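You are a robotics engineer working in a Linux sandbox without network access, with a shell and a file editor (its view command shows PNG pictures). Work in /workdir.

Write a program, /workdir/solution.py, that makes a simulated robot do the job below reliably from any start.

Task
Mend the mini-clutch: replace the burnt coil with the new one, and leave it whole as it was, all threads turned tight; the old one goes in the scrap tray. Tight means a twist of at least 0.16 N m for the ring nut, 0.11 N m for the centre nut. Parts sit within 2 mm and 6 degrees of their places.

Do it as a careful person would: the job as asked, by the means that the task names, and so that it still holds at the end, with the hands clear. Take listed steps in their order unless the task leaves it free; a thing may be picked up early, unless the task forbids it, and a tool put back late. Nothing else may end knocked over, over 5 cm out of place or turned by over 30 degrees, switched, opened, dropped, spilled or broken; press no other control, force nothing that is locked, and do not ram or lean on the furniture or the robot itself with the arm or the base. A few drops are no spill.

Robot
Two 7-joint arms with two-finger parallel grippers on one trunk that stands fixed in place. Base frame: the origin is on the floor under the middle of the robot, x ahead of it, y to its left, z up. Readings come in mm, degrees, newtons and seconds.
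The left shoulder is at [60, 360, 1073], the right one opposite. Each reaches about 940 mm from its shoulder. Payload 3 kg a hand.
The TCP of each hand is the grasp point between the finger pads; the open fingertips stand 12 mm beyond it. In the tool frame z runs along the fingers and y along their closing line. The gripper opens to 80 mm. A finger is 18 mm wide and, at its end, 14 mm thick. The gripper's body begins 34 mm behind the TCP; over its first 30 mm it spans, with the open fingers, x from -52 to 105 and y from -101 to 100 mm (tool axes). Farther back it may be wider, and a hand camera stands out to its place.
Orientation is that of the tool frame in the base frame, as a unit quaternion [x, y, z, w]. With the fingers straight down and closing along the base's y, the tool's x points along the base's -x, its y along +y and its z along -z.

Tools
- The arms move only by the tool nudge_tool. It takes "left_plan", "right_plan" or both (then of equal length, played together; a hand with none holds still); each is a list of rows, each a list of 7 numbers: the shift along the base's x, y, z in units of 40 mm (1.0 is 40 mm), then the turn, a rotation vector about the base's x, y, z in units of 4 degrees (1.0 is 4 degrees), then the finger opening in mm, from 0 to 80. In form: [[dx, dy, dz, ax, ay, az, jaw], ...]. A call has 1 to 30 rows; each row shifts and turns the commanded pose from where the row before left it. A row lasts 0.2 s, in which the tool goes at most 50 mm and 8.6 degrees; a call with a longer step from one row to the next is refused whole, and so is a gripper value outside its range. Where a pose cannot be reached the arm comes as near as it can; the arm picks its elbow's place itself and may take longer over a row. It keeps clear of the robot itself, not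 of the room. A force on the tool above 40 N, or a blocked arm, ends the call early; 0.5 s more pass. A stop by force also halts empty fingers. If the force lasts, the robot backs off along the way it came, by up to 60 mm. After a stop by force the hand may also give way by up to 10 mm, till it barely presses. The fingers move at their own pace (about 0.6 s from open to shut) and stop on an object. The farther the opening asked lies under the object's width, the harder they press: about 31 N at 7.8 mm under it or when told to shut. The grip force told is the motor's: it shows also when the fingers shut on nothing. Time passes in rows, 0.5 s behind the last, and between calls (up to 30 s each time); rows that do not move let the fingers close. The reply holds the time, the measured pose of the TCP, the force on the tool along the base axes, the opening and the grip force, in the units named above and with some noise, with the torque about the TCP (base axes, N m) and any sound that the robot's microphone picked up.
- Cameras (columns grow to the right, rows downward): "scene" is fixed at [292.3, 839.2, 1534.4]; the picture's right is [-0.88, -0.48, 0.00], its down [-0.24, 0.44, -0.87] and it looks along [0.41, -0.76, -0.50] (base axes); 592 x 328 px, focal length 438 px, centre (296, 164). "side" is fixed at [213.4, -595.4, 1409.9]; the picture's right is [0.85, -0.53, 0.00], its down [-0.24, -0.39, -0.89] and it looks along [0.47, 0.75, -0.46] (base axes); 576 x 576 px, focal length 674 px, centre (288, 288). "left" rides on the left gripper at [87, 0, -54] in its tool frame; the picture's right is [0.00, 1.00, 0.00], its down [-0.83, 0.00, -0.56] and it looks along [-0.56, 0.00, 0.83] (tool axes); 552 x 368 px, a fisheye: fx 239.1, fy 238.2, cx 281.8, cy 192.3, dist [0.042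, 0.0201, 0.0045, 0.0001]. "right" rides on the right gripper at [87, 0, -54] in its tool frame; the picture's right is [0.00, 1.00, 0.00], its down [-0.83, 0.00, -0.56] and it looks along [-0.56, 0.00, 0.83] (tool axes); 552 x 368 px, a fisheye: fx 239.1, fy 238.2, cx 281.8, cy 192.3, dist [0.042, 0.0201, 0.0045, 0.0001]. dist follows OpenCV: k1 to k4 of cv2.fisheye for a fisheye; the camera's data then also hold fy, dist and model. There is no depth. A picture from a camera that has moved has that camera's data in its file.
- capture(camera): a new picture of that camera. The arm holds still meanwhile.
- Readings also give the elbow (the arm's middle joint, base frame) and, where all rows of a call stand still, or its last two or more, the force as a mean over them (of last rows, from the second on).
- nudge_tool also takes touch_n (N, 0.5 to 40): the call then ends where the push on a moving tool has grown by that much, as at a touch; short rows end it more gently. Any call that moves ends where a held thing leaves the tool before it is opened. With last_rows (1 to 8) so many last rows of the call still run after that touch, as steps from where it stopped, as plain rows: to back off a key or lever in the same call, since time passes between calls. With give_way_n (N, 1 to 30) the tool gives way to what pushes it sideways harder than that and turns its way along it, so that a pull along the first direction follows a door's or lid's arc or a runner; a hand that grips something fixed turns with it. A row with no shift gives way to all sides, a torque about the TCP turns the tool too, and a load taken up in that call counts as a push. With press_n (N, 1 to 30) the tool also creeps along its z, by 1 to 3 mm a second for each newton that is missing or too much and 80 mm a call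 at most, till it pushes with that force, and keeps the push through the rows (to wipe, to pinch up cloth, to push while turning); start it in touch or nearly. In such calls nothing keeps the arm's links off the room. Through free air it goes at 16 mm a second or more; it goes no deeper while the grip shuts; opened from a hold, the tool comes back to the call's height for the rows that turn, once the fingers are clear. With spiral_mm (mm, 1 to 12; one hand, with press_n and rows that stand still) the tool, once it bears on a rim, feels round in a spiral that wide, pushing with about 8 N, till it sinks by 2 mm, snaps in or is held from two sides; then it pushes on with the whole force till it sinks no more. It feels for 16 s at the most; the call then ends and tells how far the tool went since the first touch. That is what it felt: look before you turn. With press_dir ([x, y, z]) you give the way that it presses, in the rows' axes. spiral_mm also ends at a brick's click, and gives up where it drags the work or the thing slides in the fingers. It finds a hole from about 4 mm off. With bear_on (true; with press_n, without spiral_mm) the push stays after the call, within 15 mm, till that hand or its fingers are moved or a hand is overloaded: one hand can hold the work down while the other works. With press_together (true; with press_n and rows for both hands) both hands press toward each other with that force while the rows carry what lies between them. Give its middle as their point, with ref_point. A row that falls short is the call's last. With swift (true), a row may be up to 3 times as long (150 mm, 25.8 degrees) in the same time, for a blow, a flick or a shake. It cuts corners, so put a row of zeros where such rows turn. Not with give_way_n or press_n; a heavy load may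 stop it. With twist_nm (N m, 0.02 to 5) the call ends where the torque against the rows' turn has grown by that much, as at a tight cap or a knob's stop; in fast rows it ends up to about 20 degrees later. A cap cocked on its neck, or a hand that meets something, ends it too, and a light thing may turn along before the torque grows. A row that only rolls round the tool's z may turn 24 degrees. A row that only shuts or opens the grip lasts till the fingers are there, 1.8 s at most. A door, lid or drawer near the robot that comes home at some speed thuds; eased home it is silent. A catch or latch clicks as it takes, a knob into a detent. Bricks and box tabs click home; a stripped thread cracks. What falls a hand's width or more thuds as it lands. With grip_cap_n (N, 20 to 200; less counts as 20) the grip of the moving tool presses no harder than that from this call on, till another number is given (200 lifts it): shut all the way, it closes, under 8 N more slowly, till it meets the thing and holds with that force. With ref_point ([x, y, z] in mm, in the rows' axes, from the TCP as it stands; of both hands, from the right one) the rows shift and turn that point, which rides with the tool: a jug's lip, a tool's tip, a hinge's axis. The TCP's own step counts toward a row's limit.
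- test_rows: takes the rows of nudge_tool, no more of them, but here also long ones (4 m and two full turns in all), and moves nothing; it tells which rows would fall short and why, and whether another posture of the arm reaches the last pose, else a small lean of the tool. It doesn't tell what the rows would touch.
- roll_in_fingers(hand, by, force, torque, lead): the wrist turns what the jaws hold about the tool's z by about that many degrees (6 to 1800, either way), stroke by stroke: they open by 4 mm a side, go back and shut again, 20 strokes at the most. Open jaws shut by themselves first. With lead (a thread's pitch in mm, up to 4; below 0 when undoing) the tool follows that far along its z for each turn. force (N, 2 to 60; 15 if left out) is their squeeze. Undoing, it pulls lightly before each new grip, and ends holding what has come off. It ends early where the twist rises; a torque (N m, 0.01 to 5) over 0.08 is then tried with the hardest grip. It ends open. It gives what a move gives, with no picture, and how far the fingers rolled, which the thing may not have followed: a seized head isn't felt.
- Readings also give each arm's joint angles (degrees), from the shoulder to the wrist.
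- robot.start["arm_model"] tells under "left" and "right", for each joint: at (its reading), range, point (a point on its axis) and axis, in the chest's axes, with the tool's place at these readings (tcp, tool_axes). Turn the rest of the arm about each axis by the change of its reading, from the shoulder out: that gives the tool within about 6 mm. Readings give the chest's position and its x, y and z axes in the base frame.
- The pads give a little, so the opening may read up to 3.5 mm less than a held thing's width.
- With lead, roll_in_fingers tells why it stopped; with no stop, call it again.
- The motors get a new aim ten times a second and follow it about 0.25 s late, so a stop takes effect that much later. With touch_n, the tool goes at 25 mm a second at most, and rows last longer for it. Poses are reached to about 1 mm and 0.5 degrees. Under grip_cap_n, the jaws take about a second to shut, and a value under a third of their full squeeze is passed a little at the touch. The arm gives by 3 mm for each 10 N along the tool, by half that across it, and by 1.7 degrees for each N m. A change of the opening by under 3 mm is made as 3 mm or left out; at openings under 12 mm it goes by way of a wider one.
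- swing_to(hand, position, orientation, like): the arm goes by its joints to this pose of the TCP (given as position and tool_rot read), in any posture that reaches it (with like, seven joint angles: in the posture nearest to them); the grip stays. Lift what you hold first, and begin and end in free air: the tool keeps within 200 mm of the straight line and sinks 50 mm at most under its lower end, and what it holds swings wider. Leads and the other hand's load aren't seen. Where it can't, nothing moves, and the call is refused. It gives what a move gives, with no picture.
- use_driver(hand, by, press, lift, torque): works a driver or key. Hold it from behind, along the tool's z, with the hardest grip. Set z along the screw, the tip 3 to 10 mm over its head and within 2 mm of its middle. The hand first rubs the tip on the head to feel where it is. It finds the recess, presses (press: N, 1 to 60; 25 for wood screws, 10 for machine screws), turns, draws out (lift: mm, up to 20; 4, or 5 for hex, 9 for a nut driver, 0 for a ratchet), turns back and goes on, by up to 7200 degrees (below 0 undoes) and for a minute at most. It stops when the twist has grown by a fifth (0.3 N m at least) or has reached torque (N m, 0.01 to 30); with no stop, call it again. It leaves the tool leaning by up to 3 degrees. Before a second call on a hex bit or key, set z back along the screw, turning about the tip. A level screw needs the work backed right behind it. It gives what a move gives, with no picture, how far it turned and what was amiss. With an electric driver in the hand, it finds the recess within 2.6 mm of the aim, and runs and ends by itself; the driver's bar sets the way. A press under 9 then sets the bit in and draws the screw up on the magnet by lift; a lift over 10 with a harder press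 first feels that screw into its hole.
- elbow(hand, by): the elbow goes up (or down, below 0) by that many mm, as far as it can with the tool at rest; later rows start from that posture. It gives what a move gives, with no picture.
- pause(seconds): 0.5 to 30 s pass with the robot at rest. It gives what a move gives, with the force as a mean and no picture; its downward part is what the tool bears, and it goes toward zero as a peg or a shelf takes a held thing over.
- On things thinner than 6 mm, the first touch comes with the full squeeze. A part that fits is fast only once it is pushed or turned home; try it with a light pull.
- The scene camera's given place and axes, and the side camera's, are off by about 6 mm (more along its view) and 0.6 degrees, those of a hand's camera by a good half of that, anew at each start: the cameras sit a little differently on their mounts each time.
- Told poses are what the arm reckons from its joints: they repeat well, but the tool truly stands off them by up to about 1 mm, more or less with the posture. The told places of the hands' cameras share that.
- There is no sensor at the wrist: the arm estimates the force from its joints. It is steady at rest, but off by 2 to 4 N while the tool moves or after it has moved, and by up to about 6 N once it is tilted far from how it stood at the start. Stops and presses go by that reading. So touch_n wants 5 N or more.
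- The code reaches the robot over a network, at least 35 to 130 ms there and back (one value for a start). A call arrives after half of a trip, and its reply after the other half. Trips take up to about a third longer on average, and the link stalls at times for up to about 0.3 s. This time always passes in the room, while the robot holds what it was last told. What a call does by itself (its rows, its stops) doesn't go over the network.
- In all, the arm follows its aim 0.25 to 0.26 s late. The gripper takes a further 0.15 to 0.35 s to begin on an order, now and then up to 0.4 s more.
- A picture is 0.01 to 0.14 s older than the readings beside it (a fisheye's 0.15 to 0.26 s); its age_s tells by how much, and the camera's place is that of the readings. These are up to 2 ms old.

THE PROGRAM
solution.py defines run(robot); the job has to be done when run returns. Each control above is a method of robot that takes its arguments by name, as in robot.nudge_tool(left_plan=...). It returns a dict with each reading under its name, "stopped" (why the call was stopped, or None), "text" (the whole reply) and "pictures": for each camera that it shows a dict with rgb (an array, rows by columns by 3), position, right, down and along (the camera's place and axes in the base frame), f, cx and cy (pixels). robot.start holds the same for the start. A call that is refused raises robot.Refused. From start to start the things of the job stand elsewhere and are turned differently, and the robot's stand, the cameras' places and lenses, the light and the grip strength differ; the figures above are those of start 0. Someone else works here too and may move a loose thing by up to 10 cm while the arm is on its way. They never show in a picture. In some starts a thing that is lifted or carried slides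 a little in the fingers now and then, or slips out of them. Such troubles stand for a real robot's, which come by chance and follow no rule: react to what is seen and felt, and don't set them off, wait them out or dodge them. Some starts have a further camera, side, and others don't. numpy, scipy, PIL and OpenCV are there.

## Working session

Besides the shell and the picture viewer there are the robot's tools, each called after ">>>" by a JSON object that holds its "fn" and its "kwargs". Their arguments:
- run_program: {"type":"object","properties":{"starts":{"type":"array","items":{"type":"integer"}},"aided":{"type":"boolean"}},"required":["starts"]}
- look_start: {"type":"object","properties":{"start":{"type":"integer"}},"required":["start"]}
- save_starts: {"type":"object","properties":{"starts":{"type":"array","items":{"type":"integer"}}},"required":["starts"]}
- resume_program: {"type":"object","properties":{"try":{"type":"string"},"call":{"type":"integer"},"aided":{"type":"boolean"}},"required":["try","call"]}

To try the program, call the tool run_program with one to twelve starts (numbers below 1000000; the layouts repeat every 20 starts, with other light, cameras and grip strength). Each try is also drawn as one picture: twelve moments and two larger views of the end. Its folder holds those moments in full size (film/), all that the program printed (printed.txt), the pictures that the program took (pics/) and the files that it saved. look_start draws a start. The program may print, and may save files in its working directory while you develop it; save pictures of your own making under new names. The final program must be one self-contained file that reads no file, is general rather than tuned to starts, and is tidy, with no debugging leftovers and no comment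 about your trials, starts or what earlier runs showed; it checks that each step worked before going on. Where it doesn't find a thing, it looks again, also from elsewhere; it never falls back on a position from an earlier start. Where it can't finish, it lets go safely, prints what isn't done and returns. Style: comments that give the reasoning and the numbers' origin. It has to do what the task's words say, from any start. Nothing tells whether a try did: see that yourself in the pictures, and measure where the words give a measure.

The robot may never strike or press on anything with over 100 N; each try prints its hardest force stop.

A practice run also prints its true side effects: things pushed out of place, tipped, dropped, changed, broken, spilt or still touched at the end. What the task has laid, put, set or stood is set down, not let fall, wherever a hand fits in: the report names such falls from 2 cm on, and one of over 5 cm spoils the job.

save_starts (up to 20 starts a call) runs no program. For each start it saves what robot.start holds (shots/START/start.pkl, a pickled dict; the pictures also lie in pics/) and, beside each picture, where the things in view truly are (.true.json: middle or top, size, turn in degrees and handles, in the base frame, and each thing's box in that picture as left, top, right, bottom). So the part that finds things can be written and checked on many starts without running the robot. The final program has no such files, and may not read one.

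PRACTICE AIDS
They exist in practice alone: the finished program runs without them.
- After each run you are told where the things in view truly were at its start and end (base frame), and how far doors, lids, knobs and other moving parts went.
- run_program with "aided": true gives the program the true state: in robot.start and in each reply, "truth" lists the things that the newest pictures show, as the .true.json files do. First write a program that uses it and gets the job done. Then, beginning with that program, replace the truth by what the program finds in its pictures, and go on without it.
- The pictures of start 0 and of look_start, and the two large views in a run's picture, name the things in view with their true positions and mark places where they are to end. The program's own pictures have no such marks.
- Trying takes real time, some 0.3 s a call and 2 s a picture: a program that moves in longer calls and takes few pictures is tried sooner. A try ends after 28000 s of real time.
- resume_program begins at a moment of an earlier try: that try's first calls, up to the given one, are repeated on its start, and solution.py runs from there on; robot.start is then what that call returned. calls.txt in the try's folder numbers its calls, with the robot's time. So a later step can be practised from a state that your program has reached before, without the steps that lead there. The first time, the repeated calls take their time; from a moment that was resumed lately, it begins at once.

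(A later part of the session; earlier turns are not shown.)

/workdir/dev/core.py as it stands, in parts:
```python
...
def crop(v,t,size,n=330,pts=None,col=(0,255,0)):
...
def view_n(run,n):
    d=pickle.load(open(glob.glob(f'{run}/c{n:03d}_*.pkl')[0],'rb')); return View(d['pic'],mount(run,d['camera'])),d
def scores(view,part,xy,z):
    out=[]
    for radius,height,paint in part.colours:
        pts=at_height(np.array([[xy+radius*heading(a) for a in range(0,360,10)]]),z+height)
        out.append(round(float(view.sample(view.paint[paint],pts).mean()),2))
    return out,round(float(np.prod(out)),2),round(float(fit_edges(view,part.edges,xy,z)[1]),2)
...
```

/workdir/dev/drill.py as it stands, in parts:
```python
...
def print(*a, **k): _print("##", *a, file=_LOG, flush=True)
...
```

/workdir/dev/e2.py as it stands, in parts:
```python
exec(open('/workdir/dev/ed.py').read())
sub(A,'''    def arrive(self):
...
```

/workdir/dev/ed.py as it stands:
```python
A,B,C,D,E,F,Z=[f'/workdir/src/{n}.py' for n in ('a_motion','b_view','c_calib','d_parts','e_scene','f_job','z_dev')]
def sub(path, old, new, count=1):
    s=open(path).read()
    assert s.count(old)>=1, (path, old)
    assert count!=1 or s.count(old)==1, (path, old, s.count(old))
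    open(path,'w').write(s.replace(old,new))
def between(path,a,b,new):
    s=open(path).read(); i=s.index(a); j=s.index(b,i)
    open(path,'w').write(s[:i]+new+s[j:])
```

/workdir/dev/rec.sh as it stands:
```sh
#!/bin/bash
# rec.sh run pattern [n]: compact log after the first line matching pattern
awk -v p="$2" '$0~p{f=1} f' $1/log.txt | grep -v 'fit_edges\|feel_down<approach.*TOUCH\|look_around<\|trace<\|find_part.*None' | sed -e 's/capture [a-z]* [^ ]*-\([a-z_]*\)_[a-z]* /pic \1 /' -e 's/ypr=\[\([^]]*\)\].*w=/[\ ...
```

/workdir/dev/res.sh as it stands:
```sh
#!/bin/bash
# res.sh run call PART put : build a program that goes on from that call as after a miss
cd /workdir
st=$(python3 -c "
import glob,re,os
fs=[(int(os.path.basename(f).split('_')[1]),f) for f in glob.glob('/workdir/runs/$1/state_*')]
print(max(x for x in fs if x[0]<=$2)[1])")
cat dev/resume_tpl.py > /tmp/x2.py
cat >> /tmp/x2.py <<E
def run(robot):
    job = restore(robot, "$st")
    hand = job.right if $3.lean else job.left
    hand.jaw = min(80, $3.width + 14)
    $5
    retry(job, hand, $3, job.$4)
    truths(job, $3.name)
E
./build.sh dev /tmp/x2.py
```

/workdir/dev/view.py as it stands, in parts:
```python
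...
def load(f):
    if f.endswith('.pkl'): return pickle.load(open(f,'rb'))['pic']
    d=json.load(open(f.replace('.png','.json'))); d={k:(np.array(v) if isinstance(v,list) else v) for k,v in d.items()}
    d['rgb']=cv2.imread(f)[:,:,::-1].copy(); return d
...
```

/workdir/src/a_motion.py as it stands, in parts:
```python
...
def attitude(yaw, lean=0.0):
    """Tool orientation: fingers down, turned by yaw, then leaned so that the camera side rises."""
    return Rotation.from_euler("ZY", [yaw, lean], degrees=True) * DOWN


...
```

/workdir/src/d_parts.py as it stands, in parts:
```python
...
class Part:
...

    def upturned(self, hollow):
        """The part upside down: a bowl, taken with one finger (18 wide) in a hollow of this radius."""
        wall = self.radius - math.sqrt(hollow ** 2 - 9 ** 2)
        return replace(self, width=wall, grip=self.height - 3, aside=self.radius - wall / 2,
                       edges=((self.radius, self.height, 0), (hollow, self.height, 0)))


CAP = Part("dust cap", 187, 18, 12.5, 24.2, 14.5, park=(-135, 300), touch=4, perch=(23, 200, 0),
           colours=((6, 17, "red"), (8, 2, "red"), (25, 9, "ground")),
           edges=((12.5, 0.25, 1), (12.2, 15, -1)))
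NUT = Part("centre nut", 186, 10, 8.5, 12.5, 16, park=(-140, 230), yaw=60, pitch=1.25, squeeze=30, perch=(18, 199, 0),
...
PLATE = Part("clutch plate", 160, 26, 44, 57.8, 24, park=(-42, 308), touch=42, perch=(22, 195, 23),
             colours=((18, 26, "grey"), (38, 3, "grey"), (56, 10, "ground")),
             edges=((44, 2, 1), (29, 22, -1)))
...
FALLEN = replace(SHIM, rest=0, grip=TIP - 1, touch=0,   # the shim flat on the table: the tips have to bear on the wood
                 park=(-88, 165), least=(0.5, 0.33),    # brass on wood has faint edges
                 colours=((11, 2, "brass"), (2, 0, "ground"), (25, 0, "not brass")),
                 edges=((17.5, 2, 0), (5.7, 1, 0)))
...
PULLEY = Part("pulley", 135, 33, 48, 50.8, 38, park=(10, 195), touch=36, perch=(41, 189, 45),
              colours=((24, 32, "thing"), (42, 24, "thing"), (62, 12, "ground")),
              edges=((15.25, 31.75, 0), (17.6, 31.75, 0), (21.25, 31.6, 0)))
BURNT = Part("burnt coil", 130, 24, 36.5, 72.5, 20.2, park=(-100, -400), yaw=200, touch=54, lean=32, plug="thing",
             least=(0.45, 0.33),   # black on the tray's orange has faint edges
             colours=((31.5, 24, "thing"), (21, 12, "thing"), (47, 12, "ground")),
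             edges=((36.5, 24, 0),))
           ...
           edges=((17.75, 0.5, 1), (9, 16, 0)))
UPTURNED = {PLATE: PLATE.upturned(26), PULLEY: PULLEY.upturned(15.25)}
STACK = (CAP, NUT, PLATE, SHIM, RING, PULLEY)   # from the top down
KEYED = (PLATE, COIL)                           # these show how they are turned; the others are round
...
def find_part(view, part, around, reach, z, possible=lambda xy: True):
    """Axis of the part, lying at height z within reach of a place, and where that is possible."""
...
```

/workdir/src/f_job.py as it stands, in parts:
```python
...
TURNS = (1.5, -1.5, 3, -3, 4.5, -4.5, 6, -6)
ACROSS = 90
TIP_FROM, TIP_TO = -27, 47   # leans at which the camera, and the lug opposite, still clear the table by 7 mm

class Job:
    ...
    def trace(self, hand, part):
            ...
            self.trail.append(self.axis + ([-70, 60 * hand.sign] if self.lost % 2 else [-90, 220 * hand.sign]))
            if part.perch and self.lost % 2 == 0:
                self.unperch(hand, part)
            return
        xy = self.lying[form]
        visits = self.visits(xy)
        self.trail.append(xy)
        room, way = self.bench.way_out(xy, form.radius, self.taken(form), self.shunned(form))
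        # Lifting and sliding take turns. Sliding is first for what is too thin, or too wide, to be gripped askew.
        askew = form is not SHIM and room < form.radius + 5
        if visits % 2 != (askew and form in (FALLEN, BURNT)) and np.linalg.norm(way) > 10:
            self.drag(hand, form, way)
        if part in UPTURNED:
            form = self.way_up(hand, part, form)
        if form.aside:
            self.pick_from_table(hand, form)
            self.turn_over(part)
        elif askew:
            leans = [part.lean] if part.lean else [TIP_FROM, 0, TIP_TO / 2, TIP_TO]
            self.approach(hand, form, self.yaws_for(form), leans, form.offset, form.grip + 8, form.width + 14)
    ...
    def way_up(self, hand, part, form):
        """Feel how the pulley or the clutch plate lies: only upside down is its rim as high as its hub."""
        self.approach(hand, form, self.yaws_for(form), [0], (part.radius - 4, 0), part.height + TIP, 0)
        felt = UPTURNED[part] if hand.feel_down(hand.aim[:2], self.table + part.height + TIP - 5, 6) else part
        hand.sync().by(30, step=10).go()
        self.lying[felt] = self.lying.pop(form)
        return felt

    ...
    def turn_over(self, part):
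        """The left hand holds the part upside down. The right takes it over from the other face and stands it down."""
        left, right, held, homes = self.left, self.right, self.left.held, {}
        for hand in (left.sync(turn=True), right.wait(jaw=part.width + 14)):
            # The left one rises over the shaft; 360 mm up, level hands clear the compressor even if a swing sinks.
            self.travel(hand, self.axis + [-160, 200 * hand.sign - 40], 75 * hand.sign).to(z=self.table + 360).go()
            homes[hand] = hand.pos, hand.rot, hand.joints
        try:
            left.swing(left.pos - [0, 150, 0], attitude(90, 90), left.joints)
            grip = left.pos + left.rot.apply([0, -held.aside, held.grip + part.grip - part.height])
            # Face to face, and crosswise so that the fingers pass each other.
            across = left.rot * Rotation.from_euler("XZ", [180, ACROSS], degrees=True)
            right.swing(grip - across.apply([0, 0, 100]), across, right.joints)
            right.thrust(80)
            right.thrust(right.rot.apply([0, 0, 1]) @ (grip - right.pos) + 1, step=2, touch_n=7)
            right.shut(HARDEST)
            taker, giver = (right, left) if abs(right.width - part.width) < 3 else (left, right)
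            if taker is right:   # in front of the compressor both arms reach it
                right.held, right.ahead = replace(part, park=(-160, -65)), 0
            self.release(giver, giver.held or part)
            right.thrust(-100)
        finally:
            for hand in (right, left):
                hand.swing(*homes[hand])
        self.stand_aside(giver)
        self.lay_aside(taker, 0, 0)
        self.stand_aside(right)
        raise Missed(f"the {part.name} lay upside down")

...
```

```bash
cd /workdir && cat dev/core.py dev/drill.py dev/drops.py; cat runs/055_start107/printed.txt | head -30
```

```text
import sys,glob,pickle,time,os; sys.path.insert(0,'/workdir/dev')
DEBUG=False
for f in sorted(glob.glob('/workdir/src/[a-f]_*.py')): exec(open(f).read())
from view import save
np.set_printoptions(suppress=True,precision=2,linewidth=200)
def pk(run,tag,k=-1):
    fs=sorted(glob.glob(f'{run}/c???_{tag}.pkl'))
    return pickle.load(open(fs[k],'rb')) if fs else None
def truth(d,name):
    for t in d['truth']:
        if t['name']==name: return t
def cal(run,side,force=False):
    f=f'{run}/mount_{side}.npy'
    if os.path.exists(f) and not force: return np.load(f)
    ds=[pickle.load(open(f,'rb')) for f in sorted(glob.glob(f'{run}/c*_cal?_{side}.pkl'))]
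    p=ds[1]['pic']; spot=np.array(p['position'][:2])+[87,0]
    m=calibrate([View(d['pic'],np.zeros(6)) for d in ds],spot,843.)
    np.save(f,m); return m
RUNS=['/workdir/runs/024_start3']+sorted(glob.glob('/workdir/runs/025_*'))
def crop(v,t,size,n=330,pts=None,col=(0,255,0)):
    t=np.array(t,float); d=t-v.eye; D=np.linalg.norm(d); d/=D
    u=v.axes[:,0]-d*(v.axes[:,0]@d); u/=np.linalg.norm(u); w=np.cross(d,u)
    a=(np.arange(n)+.5)*size/n-size/2
    m=v.project(t+a[None,:,None]*u+a[:,None,None]*w).astype(np.float32)
    im=np.clip(cv2.remap(v.rgb,m,None,cv2.INTER_CUBIC),0,255).astype(np.uint8)
    if pts is not None:
        q=np.asarray(pts,float).reshape(-1,3)-v.eye; k=D/(q@d)
        for p in np.stack([(q@u)*k,(q@w)*k],-1)*n/size+n/2-.5:
            x,y=int(round(p[0])),int(round(p[1]))
            if 0<=x<n-1 and 0<=y<n-1: im[y:y+2,x:x+2]=col
    return im
def vw(run,tag,k=-1):
    d=pk(run,tag,k)
    if d is None: return None,None
    return View(d['pic'],cal(run,d['camera'])),d
def tcentre(t):
    c=np.array(t['centre'],float)
    if 'coil' in t['name']: c[:2]+=15*heading(t['yaw']+90)
    return c
NAMES=['dust cap','centre nut','clutch plate','gap shim','ring nut','six-rib pulley','new coil']
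def tcp_of(d):
    p=d['pic']; A=np.array([p['right'],p['down'],p['along']]).T
    T=np.array([[0,1,0],[-.83,0,-.56],[-.56,0,.83]]).T
    return np.array(p['position'])-A@np.linalg.inv(T)@[87,0,-54]
import re
def mount(run,side):
    ls=[l for l in open(run+'/log.txt') if '>> calibrate [' in l]
    return np.array(re.findall(r'-?\d+\.?\d*',ls[side=='right'].split(']')[0]),float)[:6]
def view_n(run,n):
    d=pickle.load(open(glob.glob(f'{run}/c{n:03d}_*.pkl')[0],'rb')); return View(d['pic'],mount(run,d['camera'])),d
def scores(view,part,xy,z):
    out=[]
    for radius,height,paint in part.colours:
        pts=at_height(np.array([[xy+radius*heading(a) for a in range(0,360,10)]]),z+height)
        out.append(round(float(view.sample(view.paint[paint],pts).mean()),2))
    return out,round(float(np.prod(out)),2),round(float(fit_edges(view,part.edges,xy,z)[1]),2)
def bench_of(run,pat):
    st=pickle.load(open(sorted(glob.glob(f'{run}/state*{pat}*'))[0],'rb')); b=Bench(np.zeros(2),0); b.__dict__.update(st['bench']); return st,b

# experiment: let go of every part on purpose beside the compressor, to practise the recovery
def print(*a, **k): _print("##", *a, file=_LOG, flush=True)
_armed = [False]; _rng = None
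_ferry = Job.ferry
def _ferry2(self, hand, xy, yaw):
    if not _armed[0]: return _ferry(self, hand, xy, yaw)
    part = hand.held; hand.go(); p = hand.aim[:3].copy()
    _ferry(self, hand, xy, yaw)
    rows = hand.rows; pos = p + 40 * np.cumsum(np.array(rows)[:, :3], 0)
    far = np.linalg.norm(pos[:, :2] - self.axis, axis=1)
    ok = [k for k in range(len(rows)) if NEAR <= far[k] < FAR and np.hypot(*rows[k][:2]) > 0.1]
    if not ok: return hand
    _armed[0] = False
    k = _rng.choice(ok); jaw = min(80, part.width + 14)
    hand.rows = rows[:k + 1]
    for j in range(max(k - 2, 0), len(hand.rows)): hand.rows[j] = [*hand.rows[j][:6], jaw]
    hand.jaw = jaw; hand.held = None; hand.wait(4).run()
    hand.sync(turn=True)
    raise Missed(f"EXPERIMENT let go of the {part.name} at {far[k]:.0f} axis {self.axis[0]:.0f} {self.axis[1]:.0f}")
Job.ferry = _ferry2
def run(robot):
    global _rng
    _rng = np.random.default_rng(SEED + int(robot.start["pictures"]["left"]["rgb"].astype(int).sum()))
    job = Job(Logged(robot)); steps = dict(job.steps())
    for name in list(steps)[:4]: steps[name]()
    def toward(hand, part):
        if _armed[0]: job.ferry(hand, hand.axis, UNDONE if part.pitch else hand.home_yaw).go()
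        _armed[0] = False
        job.park(hand, part)
    def attempt(hand, part, step, drop):
        _armed[0] = drop and part.name in WHICH
        try: step(); print("OUTCOME ok", part.name); return True
        except (Trouble, robot.Refused) as t:
            print("OUTCOME FAIL", part.name, t); _armed[0] = False; job.let_go(hand); job.trail, job.tried = [], []
            for c in ("scene", hand.side):
                for t in robot.capture(camera=c).get("truth", []):
                    if t["name"].endswith(part.name): print("END", t["centre"], t.get("tilt"))
            return False
    for part in STACK:
        ok = attempt(job.left, part, lambda: job.take_off(part), OFF)
        for _ in range(REPEAT * (part.name in WHICH)):
            ok = ok and attempt(job.left, part, lambda: job.carry(job.left, part, toward), True)
    if "burnt coil" in WHICH or "new coil" in WHICH:
        for name in ("clear the left hand", "find the scrap tray", "find the new coil"): steps[name]()
        attempt(job.right, BURNT, steps["put the burnt coil in the scrap tray"], True)
        attempt(job.right, COIL, steps["fit the new coil"], True)
WHICH = ("dust cap", "centre nut", "clutch plate", "gap shim", "ring nut", "pulley", "burnt coil", "new coil")
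NEAR, FAR, SEED, REPEAT, OFF = 0, 150, 1, 1, True
import sys,re,collections
tot=collections.defaultdict(lambda:[0,0])
verbose='-v' in sys.argv
for run in [a for a in sys.argv[1:] if a!='-v']:
    cur=None
    for l in open(run+'/log.txt'):
        m=re.match(r'## EXPERIMENT let go of the (.*) at (\d+) axis (\S+) (\S+);',l)
        if m: cur=dict(part=m[1],far=m[2],ax=(float(m[3]),float(m[4])),land=None,msgs=[],n=n,stops=0); continue
        if l[0].isdigit(): n=l.split()[0]
        if cur is None: continue
        if 'passed its limit' in l: cur['stops']+=1
        m=re.search(r"capture .*\[\('[^']*', \[([^\]]*)\], (\S+), (\S+)\)",l)
        if m and cur['land'] is None:
            c=[float(x) for x in m[1].split(',')]; cur['land']=f"({c[0]-cur['ax'][0]:.0f},{c[1]-cur['ax'][1]:.0f},{c[2]-840:.0f}) tilt {m[3]}"
        if l.startswith('## OUTCOME'):
            ok='ok' in l.split()[2]; tot[cur['part']][0]+=1; tot[cur['part']][1]+=not ok
            short=lambda s:s.replace('the '+cur['part'],'').replace('; trying again','').replace('had to be ','').replace(' into the open','').strip()[:22]
            msgs=[short(s) for s in cur['msgs']]
            if verbose or not ok or len(msgs)>3 or cur['stops']:
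                print(run.split('start')[-1],'#'+cur['n'],cur['part'],cur['far'],cur['land'],'ok' if ok else 'FAIL',f"stops={cur['stops']}" if cur['stops'] else '',dict(collections.Counter(msgs)))
            cur=None
        elif l.startswith('## '): cur['msgs'].append(l[3:].strip())
print({k:tuple(v) for k,v in tot.items()}, sum(v[0] for v in tot.values()), sum(v[1] for v in tot.values()))
resumed; trying again
the pulley is not where it was; trying again
the pulley had to be slid into the open; trying again
the fingers do not go round the pulley; trying again
the pulley had to be slid into the open; trying again
the pulley slipped out of the fingers; trying again
the pulley slipped out of the fingers; trying again
solution.py:1172: UserWarning: Gimbal lock detected. Setting third angle to zero since it is not possible to uniquely determine all angles.
  left.swing(left.pos - [0, 150, 0], attitude(90, 90), left.joints)
the pulley lay upside down; trying again
OK pulley
TRUTH {'six-rib pulley': ([720.0, 140.0, 992.0], 36.0, 0)}
```

```bash
cd /workdir && for r in 053_start101:412 053_start0:459 053_start102:976; do d=${r%:*}; n=${r#*:}; echo == $d; awk -v n=$n '$1+0>=n-3 && $1+0<n+60 && /capture/' runs/$d/log.txt | cut -c1-200 | head -8; done
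```

```text
== 053_start101
415 capture left attempt-take_off-_carry2-trace-search-look_around_clutchplate []
417 capture left attempt-take_off-_carry2-trace-search-look_around_clutchplate []
419 capture left attempt-take_off-_carry2-trace-search-look_around_clutchplate []
421 capture left attempt-take_off-_carry2-trace-search-look_around_clutchplate []
423 capture left attempt-take_off-_carry2-trace-search-look_around_clutchplate []
425 capture left attempt-take_off-_carry2-trace-search-look_around_clutchplate []
434 capture left attempt-take_off-_carry2-trace-search-look_around_clutchplate [('clutch plate', [625.0, 415.0, 853.0], 121.0, 180)]
436 capture left attempt-take_off-_carry2-trace-search-look_around_clutchplate [('clutch plate', [625.0, 415.0, 853.0], 121.0, 180)]
== 053_start0
462 capture left attempt-take_off-_carry2-trace-search-look_around_clutchplate [('clutch plate', [646.0, 265.0, 853.0], -177.0, 180)]
464 capture left attempt-take_off-_carry2-trace-search-look_around_clutchplate [('clutch plate', [646.0, 265.0, 853.0], -177.0, 180)]
466 capture left attempt-take_off-_carry2-trace-search-look_around_clutchplate [('clutch plate', [646.0, 265.0, 853.0], -177.0, 180)]
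475 capture left attempt-take_off-_carry2-trace-search-look_around_clutchplate [('clutch plate', [651.0, 266.0, 853.0], -176.0, 180)]
477 capture left attempt-take_off-_carry2-trace-search-look_around_clutchplate [('clutch plate', [651.0, 266.0, 853.0], -176.0, 180)]
479 capture left attempt-take_off-_carry2-trace-search-look_around_clutchplate [('clutch plate', [651.0, 266.0, 853.0], -176.0, 180)]
481 capture left attempt-take_off-_carry2-trace-search-look_around_clutchplate [('clutch plate', [651.0, 266.0, 853.0], -176.0, 180)]
483 capture left attempt-take_off-_carry2-trace-search-look_around_clutchplate [('clutch plate', [651.0, 266.0, 853.0], -176.0, 180)]
== 053_start102
979 capture left attempt-_carry2-trace-search-look_around_pulley [('six-rib pulley', [719.0, 357.0, 856.0], 88.0, 180)]
981 capture left attempt-_carry2-trace-search-look_around_pulley [('six-rib pulley', [719.0, 357.0, 856.0], 88.0, 180)]
990 capture left attempt-_carry2-trace-search-look_around_pulley [('six-rib pulley', [719.0, 357.0, 856.0], 88.0, 180)]
992 capture left attempt-_carry2-trace-search-look_around_pulley [('six-rib pulley', [719.0, 357.0, 856.0], 88.0, 180)]
1003 capture left attempt-_carry2-trace-search-look_around_pulley [('six-rib pulley', [719.0, 355.0, 856.0], 91.0, 180)]
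1005 capture left attempt-_carry2-trace-search-look_around_pulley [('six-rib pulley', [719.0, 355.0, 856.0], 91.0, 180)]
1014 capture left attempt-_carry2-trace-search-look_around_pulley [('six-rib pulley', [719.0, 355.0, 856.0], 91.0, 180)]
1016 capture left attempt-_carry2-trace-search-look_around_pulley [('six-rib pulley', [719.0, 355.0, 856.0], 91.0, 180)]
```

```bash
cd /workdir && cat > /tmp/up.py <<'E'
exec(open('/workdir/dev/core.py').read())
import re
rows=[]
for run in sorted(glob.glob('runs/05[0-3]_*')):
    for l in open(run+'/log.txt'):
        m=re.match(r"(\d+) capture left \S+ \[\('(clutch plate|six-rib pulley)', \[([^\]]*)\], (\S+), (\d+)\)",l)
        if m and int(m[5])>170:
            c=[float(x) for x in m[3].split(',')]
            if 850<c[2]<860: rows.append((run,int(m[1]),m[2],np.array(c[:2])))
print(len(rows))
pickle.dump(rows,open('/tmp/up.pk','wb'))
ims=[]
seen={}
for run,n,name,xy in rows:
    k=(run,name); seen[k]=seen.get(k,0)+1
    if seen[k] not in (1,3,6): continue
    v,d=view_n(run,n)
    ims.append(crop(v,[*xy,853],150,220))
print(seen)
while len(ims)%6: ims.append(np.zeros_like(ims[0]))
save_=np.concatenate([np.concatenate(ims[i:i+6],1) for i in range(0,len(ims),6)],0)
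cv2.imwrite('/tmp/up.png',save_[...,::-1])
E
python3 /tmp/up.py
```

```text
133
{('runs/051_start17', 'six-rib pulley'): 25, ('runs/053_start0', 'clutch plate'): 32, ('runs/053_start101', 'clutch plate'): 19, ('runs/053_start102', 'six-rib pulley'): 18, ('runs/053_start2', 'six-rib pulley'): 39}
```

View /tmp/up.png

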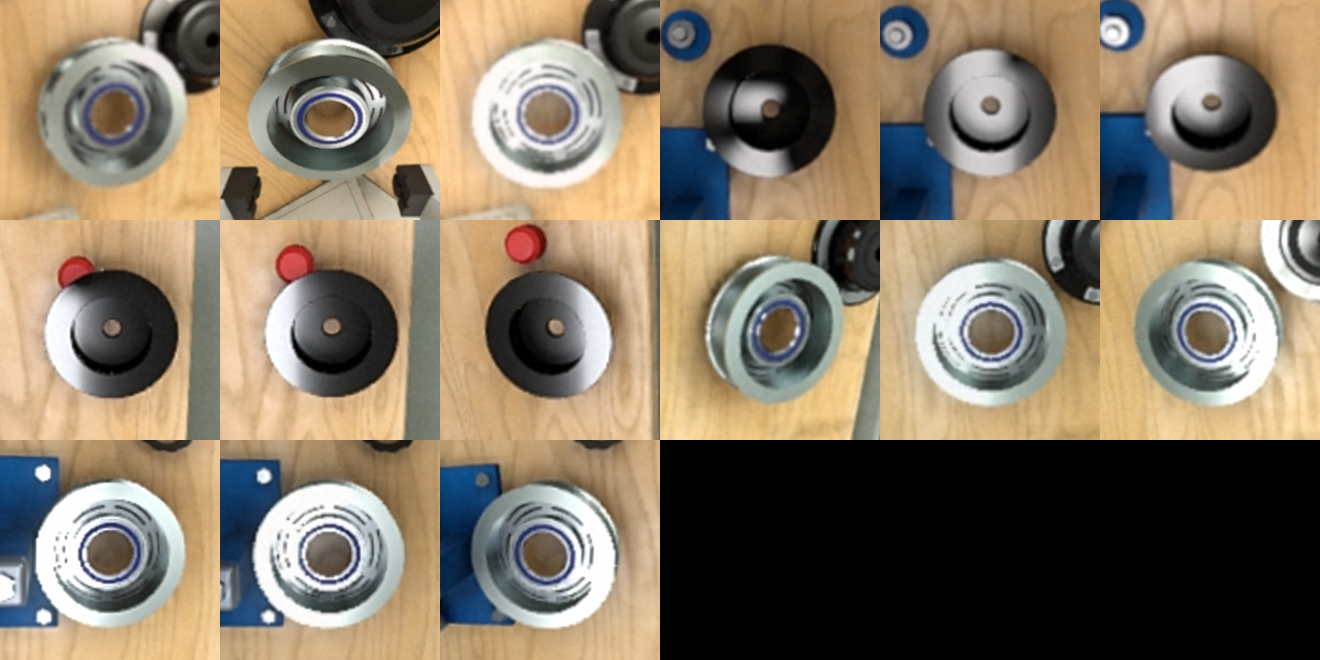

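```bash
cd /workdir && grep -n "clasp\|slipped\|turn_over" runs/055_start107/log.txt | cut -c1-260 | head -30; cat > /tmp/up2.py <<'E'
exec(open('/workdir/dev/core.py').read())
rows=pickle.load(open('/tmp/up.pk','rb'))
cands={'six-rib pulley':[replace(PULLEY,edges=((48,33,0),(38,33,0)),colours=c) for c in (PULLEY.colours,((43,33,"thing"),(28,15,"thing"),(60,24,"ground")),((43,33,"thing"),(30,20,"thing"),(62,20,"ground")))],
 'clutch plate':[replace(PLATE,edges=e,colours=c) for e in (((44,26,0),),((44,26,0),(26.5,26,0))) for c in (PLATE.colours,((36,26,"grey"),(17,10,"grey"),(56,24,"ground")))]}
for name,cs in cands.items():
    for c in cs:
        S=[];E=[];P=[]
        for run,n,nm,xy in rows[::2]:
            if nm!=name: continue
            v,d=view_n(run,n)
            s=scores(v,c,xy,840); S.append(s[1:]); 
            f=find_part(v,c,xy+[5,3],40,840)
            E.append(99 if f is None else np.linalg.norm(f-xy))
        S=np.array(S);E=np.array(E)
        print(name,c.colours,c.edges,'\n   like',np.percentile(S[:,0],[0,10,50]),'edge',np.percentile(S[:,1],[0,10,50]),'err',np.percentile(E,[50,80,90,100]),(E>3).sum(),len(E))
E
python3 /tmp/up2.py
```

```text
146:85 t=845.5 shut<clasp pulley l n=2 d=[-0.1  0.3 -0.1] jaw=0 {'grip_cap_n': 200} p=[756.4, 281.5, 870.4] ypr=[-105.4    0.1   -0.3] F=[-2.3, 0.2, 4.7] T=-0.01 w=35.4 g=33.4  
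149:## the pulley slipped out of the fingers; trying again
185:109 t=895.5 shut<clasp pulley l n=2 d=[0.4 0.9 0.1] jaw=0 {'grip_cap_n': 200} p=[723.6, 314.7, 870.7] ypr=[29.5 -0.2 -0.3] F=[-0.8, 1.5, 2.0] T=-0.16 w=35.1 g=33.3  
188:## the pulley slipped out of the fingers; trying again
221:130 t=941.1 shut<clasp pulley l n=2 d=[-0.2  0.1 -0.5] jaw=0 {'grip_cap_n': 200} p=[716.3, 322.6, 870.2] ypr=[30.3 -0.3 -0.3] F=[-0.9, 0.7, 2.2] T=-0.16 w=35.1 g=33.4  
224:132 t=946.7 turn_over<trace pulley l n=17 d=[-156.   -22.3  280.2] jaw=0  p=[560.2, 300.5, 1200.5] ypr=[75.   0.3 -0.2] F=[-0.7, 1.7, -4.7] T=-0.2 w=35.1 g=32.7  
225:133 t=953.5 turn_over<trace pulley r n=30 d=[ 0.3 90.   0. ] jaw=65  p=[559.8, -130.2, 1132.0] ypr=[-3.8  8.3 -0.2] F=[1.0, -2.5, 1.6] T=-0.1 w=65.0 g=0.1  
226:134 t=956.9 turn_over<trace pulley r n=14 d=[ 0.1 30.  68.2] jaw=65  p=[560.2, -101.2, 1200.5] ypr=[-74.9   0.2   0. ] F=[2.0, -0.3, 1.6] T=0.11 w=65.0 g=0.0  
227:135 t=959.9 swing<turn_over pulley l n=1 d=[0 0 0] jaw=0 {'hand': 'left', 'position': [560.2, 150.5, 1200.5], 'orientation': [-0.5, 0.5000000000000001, -0.4999999999999999, -0.5], 'like': [8.8, -10.7, -1.9, 111.5, -0.1, 79.0, 82.0]} p=[560.7, 150.8, 1200.5
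228:136 t=967.3 swing<turn_over pulley r n=1 d=[0 0 0] jaw=0 {'hand': 'right', 'position': [590.8555361261226, 15.799999999999983, 1200.5], 'orientation': [0.7071067811865476, 5.551115123125784e-17, 9.88089540430325e-17, -0.7071067811865476], 'like': [-0.1, 0.
229:137 t=969.1 thrust<turn_over pulley r n=6 d=[-0.1 80.   0. ] jaw=65  p=[591.0, 95.4, 1199.8] ypr=[-179.9   -0.1  -89.8] F=[2.1, -1.2, 3.5] T=0.42 w=65.0 g=0.1  
230:138 t=971.9 thrust<turn_over pulley r n=11 d=[-0.  21.4 -0.1] jaw=65 {'touch_n': 7} p=[590.8, 115.9, 1200.3] ypr=[-180.    -0.2  -90. ] F=[3.0, -1.5, 2.9] T=0.29 w=65.0 g=0.1  
231:139 t=973.6 shut<turn_over pulley r n=1 d=[0. 0. 0.] jaw=0 {'grip_cap_n': 200} p=[590.8, 115.8, 1200.3] ypr=[-180.    -0.2  -90. ] F=[2.0, -0.8, 3.0] T=0.29 w=50.7 g=33.0  
232:140 t=975.2 release<turn_over pulley l n=1 d=[0. 0. 0.] jaw=50  p=[560.5, 150.3, 1200.6] ypr=[ 45.   89.9 -45. ] F=[-0.9, 2.4, -2.0] T=-0.2 w=49.9 g=0.2  
233:141 t=978.0 thrust<turn_over pulley r n=7 d=[   0. -100.   -0.] jaw=0  p=[591.2, 16.7, 1200.3] ypr=[180.   -0.2 -89.8] F=[1.6, -0.3, 0.9] T=0.17 w=50.7 g=32.7  
234:142 t=986.0 swing<turn_over pulley r n=1 d=[0 0 0] jaw=0 {'hand': 'right', 'position': [560.2, -101.2, 1200.5], 'orientation': [0.6079689943719104, 0.7939595090975278, 0.0009999490039011684, -0.0009999490039011684], 'like': [-0.1, 0.0, 27.4, 99.4, 0.3, 80.
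235:143 t=988.9 swing<turn_over pulley l n=1 d=[0 0 0] jaw=0 {'hand': 'left', 'position': [560.2, 300.5, 1200.5], 'orientation': [-0.6090791854414956, 0.7931031101069066, -0.003000390076066481, -0.0010001300253554939], 'like': [8.8, -10.7, -1.9, 111.5, -0.1, 7
236:144 t=992.3 stand_aside<turn_over pulley l n=14 d=[ -0.5 199.7 -67.5] jaw=50  p=[559.5, 500.5, 1132.8] ypr=[75.2  0.5 -0.1] F=[0.1, 1.6, -0.6] T=-0.24 w=49.9 g=0.1  
237:145 t=998.1 lay_aside<turn_over pulley r n=25 d=[  -5.7  169.5 -272.9] jaw=0  p=[554.4, 68.7, 928.8] ypr=[-0.6  0.   0.2] F=[1.1, -2.1, -5.2] T=-0.02 w=50.4 g=31.8  
241:149 t=1007.8 lay_aside<turn_over pulley r n=7 d=[ 0.  0. 50.] jaw=65  p=[554.2, 67.1, 928.4] ypr=[-0.1 -0.2 -0.3] F=[0.5, -1.5, 1.9] T=-0.13 w=64.5 g=0.0  
242:150 t=1011.6 stand_aside<turn_over pulley r n=16 d=[   5.7 -288.7  202.9] jaw=65  p=[559.7, -221.3, 1131.4] ypr=[ 0.  -0.2 -0.5] F=[0.3, -1.2, 1.3] T=-0.06 w=64.5 g=0.0  
276:170 t=1057.5 shut<clasp pulley l n=2 d=[-0.1  0.   0.1] jaw=0 {'grip_cap_n': 200} p=[554.6, 68.7, 878.5] ypr=[-0.2 -0.2 -0.2] F=[-1.9, 2.6, 1.1] T=-0.09 w=50.4 g=33.2  
six-rib pulley ((24, 32, 'thing'), (42, 24, 'thing'), (62, 12, 'ground')) ((48, 33, 0), (38, 33, 0)) 
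   like [0.37 0.59 0.84] edge [0.41 0.6  0.71] err [ 1.39  2.02  2.41 99.  ] 3 42
six-rib pulley ((43, 33, 'thing'), (28, 15, 'thing'), (60, 24, 'ground')) ((48, 33, 0), (38, 33, 0)) 
   like [0.5  0.81 0.92] edge [0.41 0.6  0.71] err [ 1.06  1.62  1.86 99.  ] 1 42
six-rib pulley ((43, 33, 'thing'), (30, 20, 'thing'), (62, 20, 'ground')) ((48, 33, 0), (38, 33, 0)) 
   like [0.53 0.83 0.9 ] edge [0.41 0.6  0.71] err [ 1.12  1.63  2.07 99.  ] 1 42
clutch plate ((18, 26, 'grey'), (38, 3, 'grey'), (56, 10, 'ground')) ((44, 26, 0),) 
   like [0.4  0.45 0.89] edge [0.7  0.72 0.82] err [ 1.46 99.   99.   99.  ] 7 25
clutch plate ((36, 26, 'grey'), (17, 10, 'grey'), (56, 24, 'ground')) ((44, 26, 0),) 
   like [0.59 0.93 0.98] edge [0.7  0.72 0.82] err [1.42 1.76 2.34 4.35] 2 25
clutch plate ((18, 26, 'grey'), (38, 3, 'grey'), (56, 10, 'ground')) ((44, 26, 0), (26.5, 26, 0)) 
   like [0.4  0.45 0.89] edge [0.54 0.56 0.74] err [ 1.63 99.   99.   99.  ] 8 25
clutch plate ((36, 26, 'grey'), (17, 10, 'grey'), (56, 24, 'ground')) ((44, 26, 0), (26.5, 26, 0)) 
   like [0.59 0.93 0.98] edge [0.54 0.56 0.74] err [1.41 1.93 2.29 4.11] 1 25
```

```bash
cd /workdir && cp -r src src_old6 && cat > /tmp/e.py <<'E'
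exec(open('/workdir/dev/ed.py').read())
between(D,'\n    def upturned(self, hollow):','\n\nCAP = Part','')
sub(D,'UPTURNED = {PLATE: PLATE.upturned(26), PULLEY: PULLEY.upturned(15.25)}\n',
'''# Upside down, the two large parts are bowls. One finger then goes outside, the other into the hollow or the bore.
UPTURNED = {PLATE: replace(PLATE, width=19.1, aside=34.5, grip=21, edges=((44, 26, 0), (26.5, 26, 0)),
                           colours=((36, 26, "grey"), (17, 10, "grey"), (56, 24, "ground"))),
            PULLEY: replace(PULLEY, width=35.2, aside=30.2, grip=20, edges=((48, 33, 0), (38, 33, 0)),
                            colours=((43, 33, "thing"), (28, 15, "thing"), (60, 24, "ground")))}
''')
sub(F,'ACROSS = 90\n','')
sub(F,'attitude(90, 90), left.joints)','attitude(90, 85), left.joints)')
sub(F,'[180, ACROSS]','[180, 90]')
sub(F,'(part.radius - 4, 0)','(part.radius - 2, 0)')
sub(F,'''        if visits % 2 != (askew and form in (FALLEN, BURNT)) and np.linalg.norm(way) > 10:
''','''        if visits % 2 != (askew and form in (FALLEN, BURNT)) and np.linalg.norm(way) > 10 and part is not PULLEY:
''')
sub(F,'''        # Lifting and sliding take turns. Sliding is first for what is too thin, or too wide, to be gripped askew.
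''','''        # Lifting and sliding take turns. Sliding is first for what is too thin, or too wide, to be gripped askew;
        # the pulley is too heavy for it.
''')
E
python3 /tmp/e.py && sed -n 20,36p src/d_parts.py && dev/res.sh 053_start101 412 PLATE park
```

```text
    pitch: float = 0    # of its thread, which has six turns
    squeeze: float = HARDEST
    lean: float = 0     # the coils sit so deep that the shaft has to pass beside the gripper's body
    aside: float = 0    # from its axis to the TCP along the jaws' closing line, where it is pinched by its wall
    perch: tuple = ()   # how it is gripped if it has fallen on the stack, beside the shaft: out, up, tilt
    plug: str = ""      # paint of a coil's plug
    # The least likeness and edge strength. Parts score 0.55 and more, the border of anything large 0.25 and 0.3.
    least: tuple = (0.35, 0.45)

    @property
    def ahead(self):
        """From its axis to the TCP, along heading(yaw): leaning fingers take it with their ends."""
        return TIP * math.sin(math.radians(self.lean))

    @property
    def offset(self):
        return self.ahead, self.aside
1554 solution.py
```

>>> {"fn": "resume_program", "kwargs": {"try": "053_start101", "call": 412, "aided": true}}

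```text
start 101: the program ran to its end; ended at 768 s after 43 calls; force stops 0; side effects: none; picture: runs/056_start101/film.png
truly, at the start (base frame, mm): new coil middle [791.0, -103.0, 852.0], turned -96.0 degrees; six-rib pulley middle [720.0, 90.0, 992.0], turned -90.0 degrees; clutch plate middle [720.0, 90.0, 1013.0], turned -90.0 degrees; dust cap middle [720.0, 90.0, 1036.0], turned -90.0 degrees; burnt coil middle [705.0, 90.0, 982.0], turned -90.0 degrees; scrap top [615.0, -140.0, 844.0], turned -90.0 degrees
truly, at the end (base frame, mm): new coil middle [791.0, -103.0, 852.0], turned -96.0 degrees; six-rib pulley middle [720.0, 90.0, 992.0], turned -90.0 degrees; gap shim middle [720.0, 90.0, 1021.0], turned -90.0 degrees; clutch plate middle [676.0, 397.0, 853.0], turned -90.0 degrees; ring nut middle [720.0, 90.0, 1013.0], turned -90.0 degrees; centre nut middle [683.0, 151.0, 853.0], turned 138.0 degrees; dust cap middle [588.0, 392.0, 849.0], turned -21.0 degrees; burnt coil middle [705.0, 90.0, 982.0], turned -90.0 degrees; scrap top [615.0, -140.0, 844.0], turned -90.0 degrees; scrap tray middle [615.0, -140.0, 855.0], turned -90.0 degrees; leaflet middle [929.0, 194.0, 973.0], turned -81.0 degrees
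truly, parts that move: spare ring pliers grip turns from 0 (shut) to 9 (open) degrees: -0 at the start, -0 to -0 on the way, -0 at the end
resumed; trying again
OK clutch plate
TRUTH {'clutch plate': ([676.0, 397.0, 853.0], -90.0, 0)}
```

```bash
cd /workdir && dev/rec.sh runs/056_start101 'resumed' 30; sed -n '408,414p' runs/053_start101/calls.txt | cut -c1-200; grep -n "^41[0-4] " runs/053_start101/log.txt | cut -c1-200
```

```text
## resumed; trying again
3 pic look_around [('clutch plate', [720.0, 90.0, 1013.0], -90.0, 0)]
5 pic look_around [('clutch plate', [720.0, 90.0, 1013.0], -90.0, 0)]
7 pic look_around [('clutch plate', [720.0, 90.0, 1013.0], -90.0, 0)]
9 pic look_around [('clutch plate', [720.0, 90.0, 1013.0], -90.0, 0)]
 >> find_part clutch plate [765.7 225.65]
11 pic look_around [('clutch plate', [720.0, 90.0, 1013.0], -90.0, 0)]
13 pic look_around [('clutch plate', [720.0, 90.0, 1013.0], -90.0, 0)]
 >> search clutch plate None
14 arrive<pick_from_shaft clutchplate l jaw=72 p=[719.8, 90.4, 1101.9] [0. 0.1 0.2] w=71.6 
15 arrive<top_of clutchplate l jaw=42 p=[719.8, 90.4, 1103.1] [0. 0.1 0.2] w=41.8 
16 feel_down<top_of clutchplate l jaw=42 {'touch_n': 6} p=[720.2, 90.3, 1047.8] [0. 0.1 0.2] w=41.8 
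17 top_of<pick_from_shaft clutchplate l jaw=42 {'touch_n': 6} p=[720.7, 90.2, 1038.9] [0. 0.1 0.1] w=41.8 TOUCH 
18 press<top_of clutchplate l jaw=42 {'press_n': 8} p=[720.6, 90.2, 1038.8] [0. 0. 0.] w=41.8 
19 press<top_of clutchplate l jaw=42 p=[720.3, 90.5, 1052.1] [0. 0.1 0.1] w=41.8 
 >> top_of clutch plate 0.0
20 look_at_shaft<turn_on_shaft clutchplate l jaw=80 p=[720.1, 90.2, 1075.0] [0. 0.1 0.2] w=79.9 
21 pic look_at_shaft [('clutch plate', [720.0, 90.0, 1013.0], -90.0, 0)]
 >> turn_between 0
 >> turn_on_shaft clutch plate 0
22 settle<grasp clutchplate l jaw=72 p=[720.7, 89.8, 1046.6] [0. 0.1 0.2] w=71.6 
23 settle<grasp clutchplate l jaw=72 p=[719.7, 89.9, 1044.9] [0. 0.1 0.1] w=71.6 
24 settle<grasp clutchplate l jaw=72 p=[719.6, 90.1, 1044.0] [0. 0.1 0.1] w=71.6 
25 settle<grasp clutchplate l jaw=72 p=[720.5, 90.6, 1044.8] [0. 0.1 0.2] w=71.6 
26 settle<grasp clutchplate l jaw=72 p=[719.7, 90.0, 1043.7] [0. 0.1 0.1] w=71.6 
27 feel_down<grasp clutchplate l jaw=72 {'touch_n': 7} p=[720.4, 90.2, 1024.3] [0. 0.1 0.2] w=71.6 
28 shut<clasp clutchplate l jaw=0 {'grip_cap_n': 200} p=[720.1, 90.6, 1025.2] [0. 0.1 0.1] w=58.0 
 >> grasp clutch plate ahead 0.0 w 58.0
29 pick_from_shaft<clutchplate l jaw=0 p=[720.4, 90.0, 1076.5] [0. 0.1 0.2] w=58.0 
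30 arrive<set_down clutchplate l jaw=0 p=[676.2, 396.6, 914.3] [-0.1 -0.2 -0.1] w=58.0 
408 698.0 s nudge_tool
409 699.0 s nudge_tool
410 700.0 s nudge_tool
411 701.9 s nudge_tool
412 703.8 s nudge_tool
413 705.8 s nudge_tool
414 708.2 s nudge_tool
700:410 t=703.8 shut<clasp clutchplate l n=2 d=[-0.1 -0.2  0.1] jaw=0 {'grip_cap_n': 200} p=[720.2, 90.6, 1024.1] ypr=[-0.  -0.2  0.1] F=[-0.3, -0.8, 0.6] T=0.07 w=58.0 g=34.1  
702:411 t=705.8 pick_from_shaft<_carry2 clutchplate l n=7 d=[ 0.  0. 52.] jaw=0  p=[720.0, 89.8, 1076.4] ypr=[-0.  -0.2  0.1] F=[-0.3, -1.1, -3.2] T=0.05 w=58.0 g=34.0  
703:412 t=708.2 _ferry2<set_down clutchplate l n=8 d=[-14.6 102.2   3. ] jaw=72  p=[705.1, 192.9, 1078.9] ypr=[-0.  -0.2  0.1] F=[0.7, -0.6, 0.9] T=0.0 w=71.6 g=0.0  
705:413 t=709.6 trace<_carry2 clutchplate l n=4 d=[0. 0. 0.] jaw=72  p=[705.1, 192.9, 1078.8] ypr=[-0.  -0.2  0.1] F=[0.7, -0.8, 1.1] T=0.01 w=71.6 g=0.0  
706:414 t=711.2 look_around<search clutchplate l n=5 d=[ 0.   0.  23.6] jaw=72  p=[705.4, 192.3, 1102.6] ypr=[-0.  -0.2  0.1] F=[-0.3, -0.3, 0.6] T=-0.12 w=71.6 g=0.1  
```

```bash
cd /workdir && cat > dev/map.py <<'E'
import sys,re
for a in sys.argv[1:]:
    run,n=a.split(':')
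    t=[re.match(r'\d+ t=(\S+)',l)[1] for l in open(f'runs/{run}/log.txt') if l.startswith(n+' t=')][0]
    print(a,t,[l.split()[0] for l in open(f'runs/{run}/calls.txt') if l.split()[1:2]==[t]])
E
python3 dev/map.py 053_start101:412 053_start0:459 053_start102:976 053_start103:694 053_start3:489 053_start111:980 053_start12:977 053_start109:220 053_start0:225 052_start108:366
```

```text
053_start101:412 708.2 ['414']
053_start0:459 760.4 ['461']
053_start102:976 1691.1 ['980']
053_start103:694 1357.0 ['694']
053_start3:489 828.8 ['491']
053_start111:980 1799.3 ['984']
053_start12:977 1644.4 ['981']
053_start109:220 422.2 ['220']
053_start0:225 424.2 ['225']
052_start108:366 713.0 ['366']
```

>>> {"fn": "resume_program", "kwargs": {"try": "053_start101", "call": 414, "aided": true}}

```text
start 101: the program ran to its end; ended at 889 s after 77 calls; force stops 0; side effects: none; picture: runs/057_start101/film.png
truly, at the start (base frame, mm): new coil middle [791.0, -103.0, 852.0], turned -96.0 degrees; six-rib pulley middle [720.0, 90.0, 992.0], turned -90.0 degrees; clutch plate middle [720.0, 90.0, 1013.0], turned -90.0 degrees; dust cap middle [720.0, 90.0, 1036.0], turned -90.0 degrees; burnt coil middle [705.0, 90.0, 982.0], turned -90.0 degrees; scrap top [615.0, -140.0, 844.0], turned -90.0 degrees
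truly, at the end (base frame, mm): new coil middle [791.0, -103.0, 852.0], turned -96.0 degrees; six-rib pulley middle [720.0, 90.0, 992.0], turned -90.0 degrees; gap shim middle [720.0, 90.0, 1021.0], turned -165.0 degrees; clutch plate middle [677.0, 396.0, 853.0], turned -29.0 degrees; ring nut middle [720.0, 90.0, 1013.0], turned -90.0 degrees; centre nut middle [683.0, 151.0, 853.0], turned 138.0 degrees; dust cap middle [588.0, 392.0, 849.0], turned -21.0 degrees; burnt coil middle [705.0, 90.0, 982.0], turned -90.0 degrees; scrap top [615.0, -140.0, 844.0], turned -90.0 degrees; scrap tray middle [615.0, -140.0, 855.0], turned -90.0 degrees; leaflet middle [929.0, 194.0, 973.0], turned -81.0 degrees
resumed; trying again
the clutch plate lay upside down; trying again
OK clutch plate
TRUTH {'clutch plate': ([677.0, 396.0, 853.0], -29.0, 0)}
```

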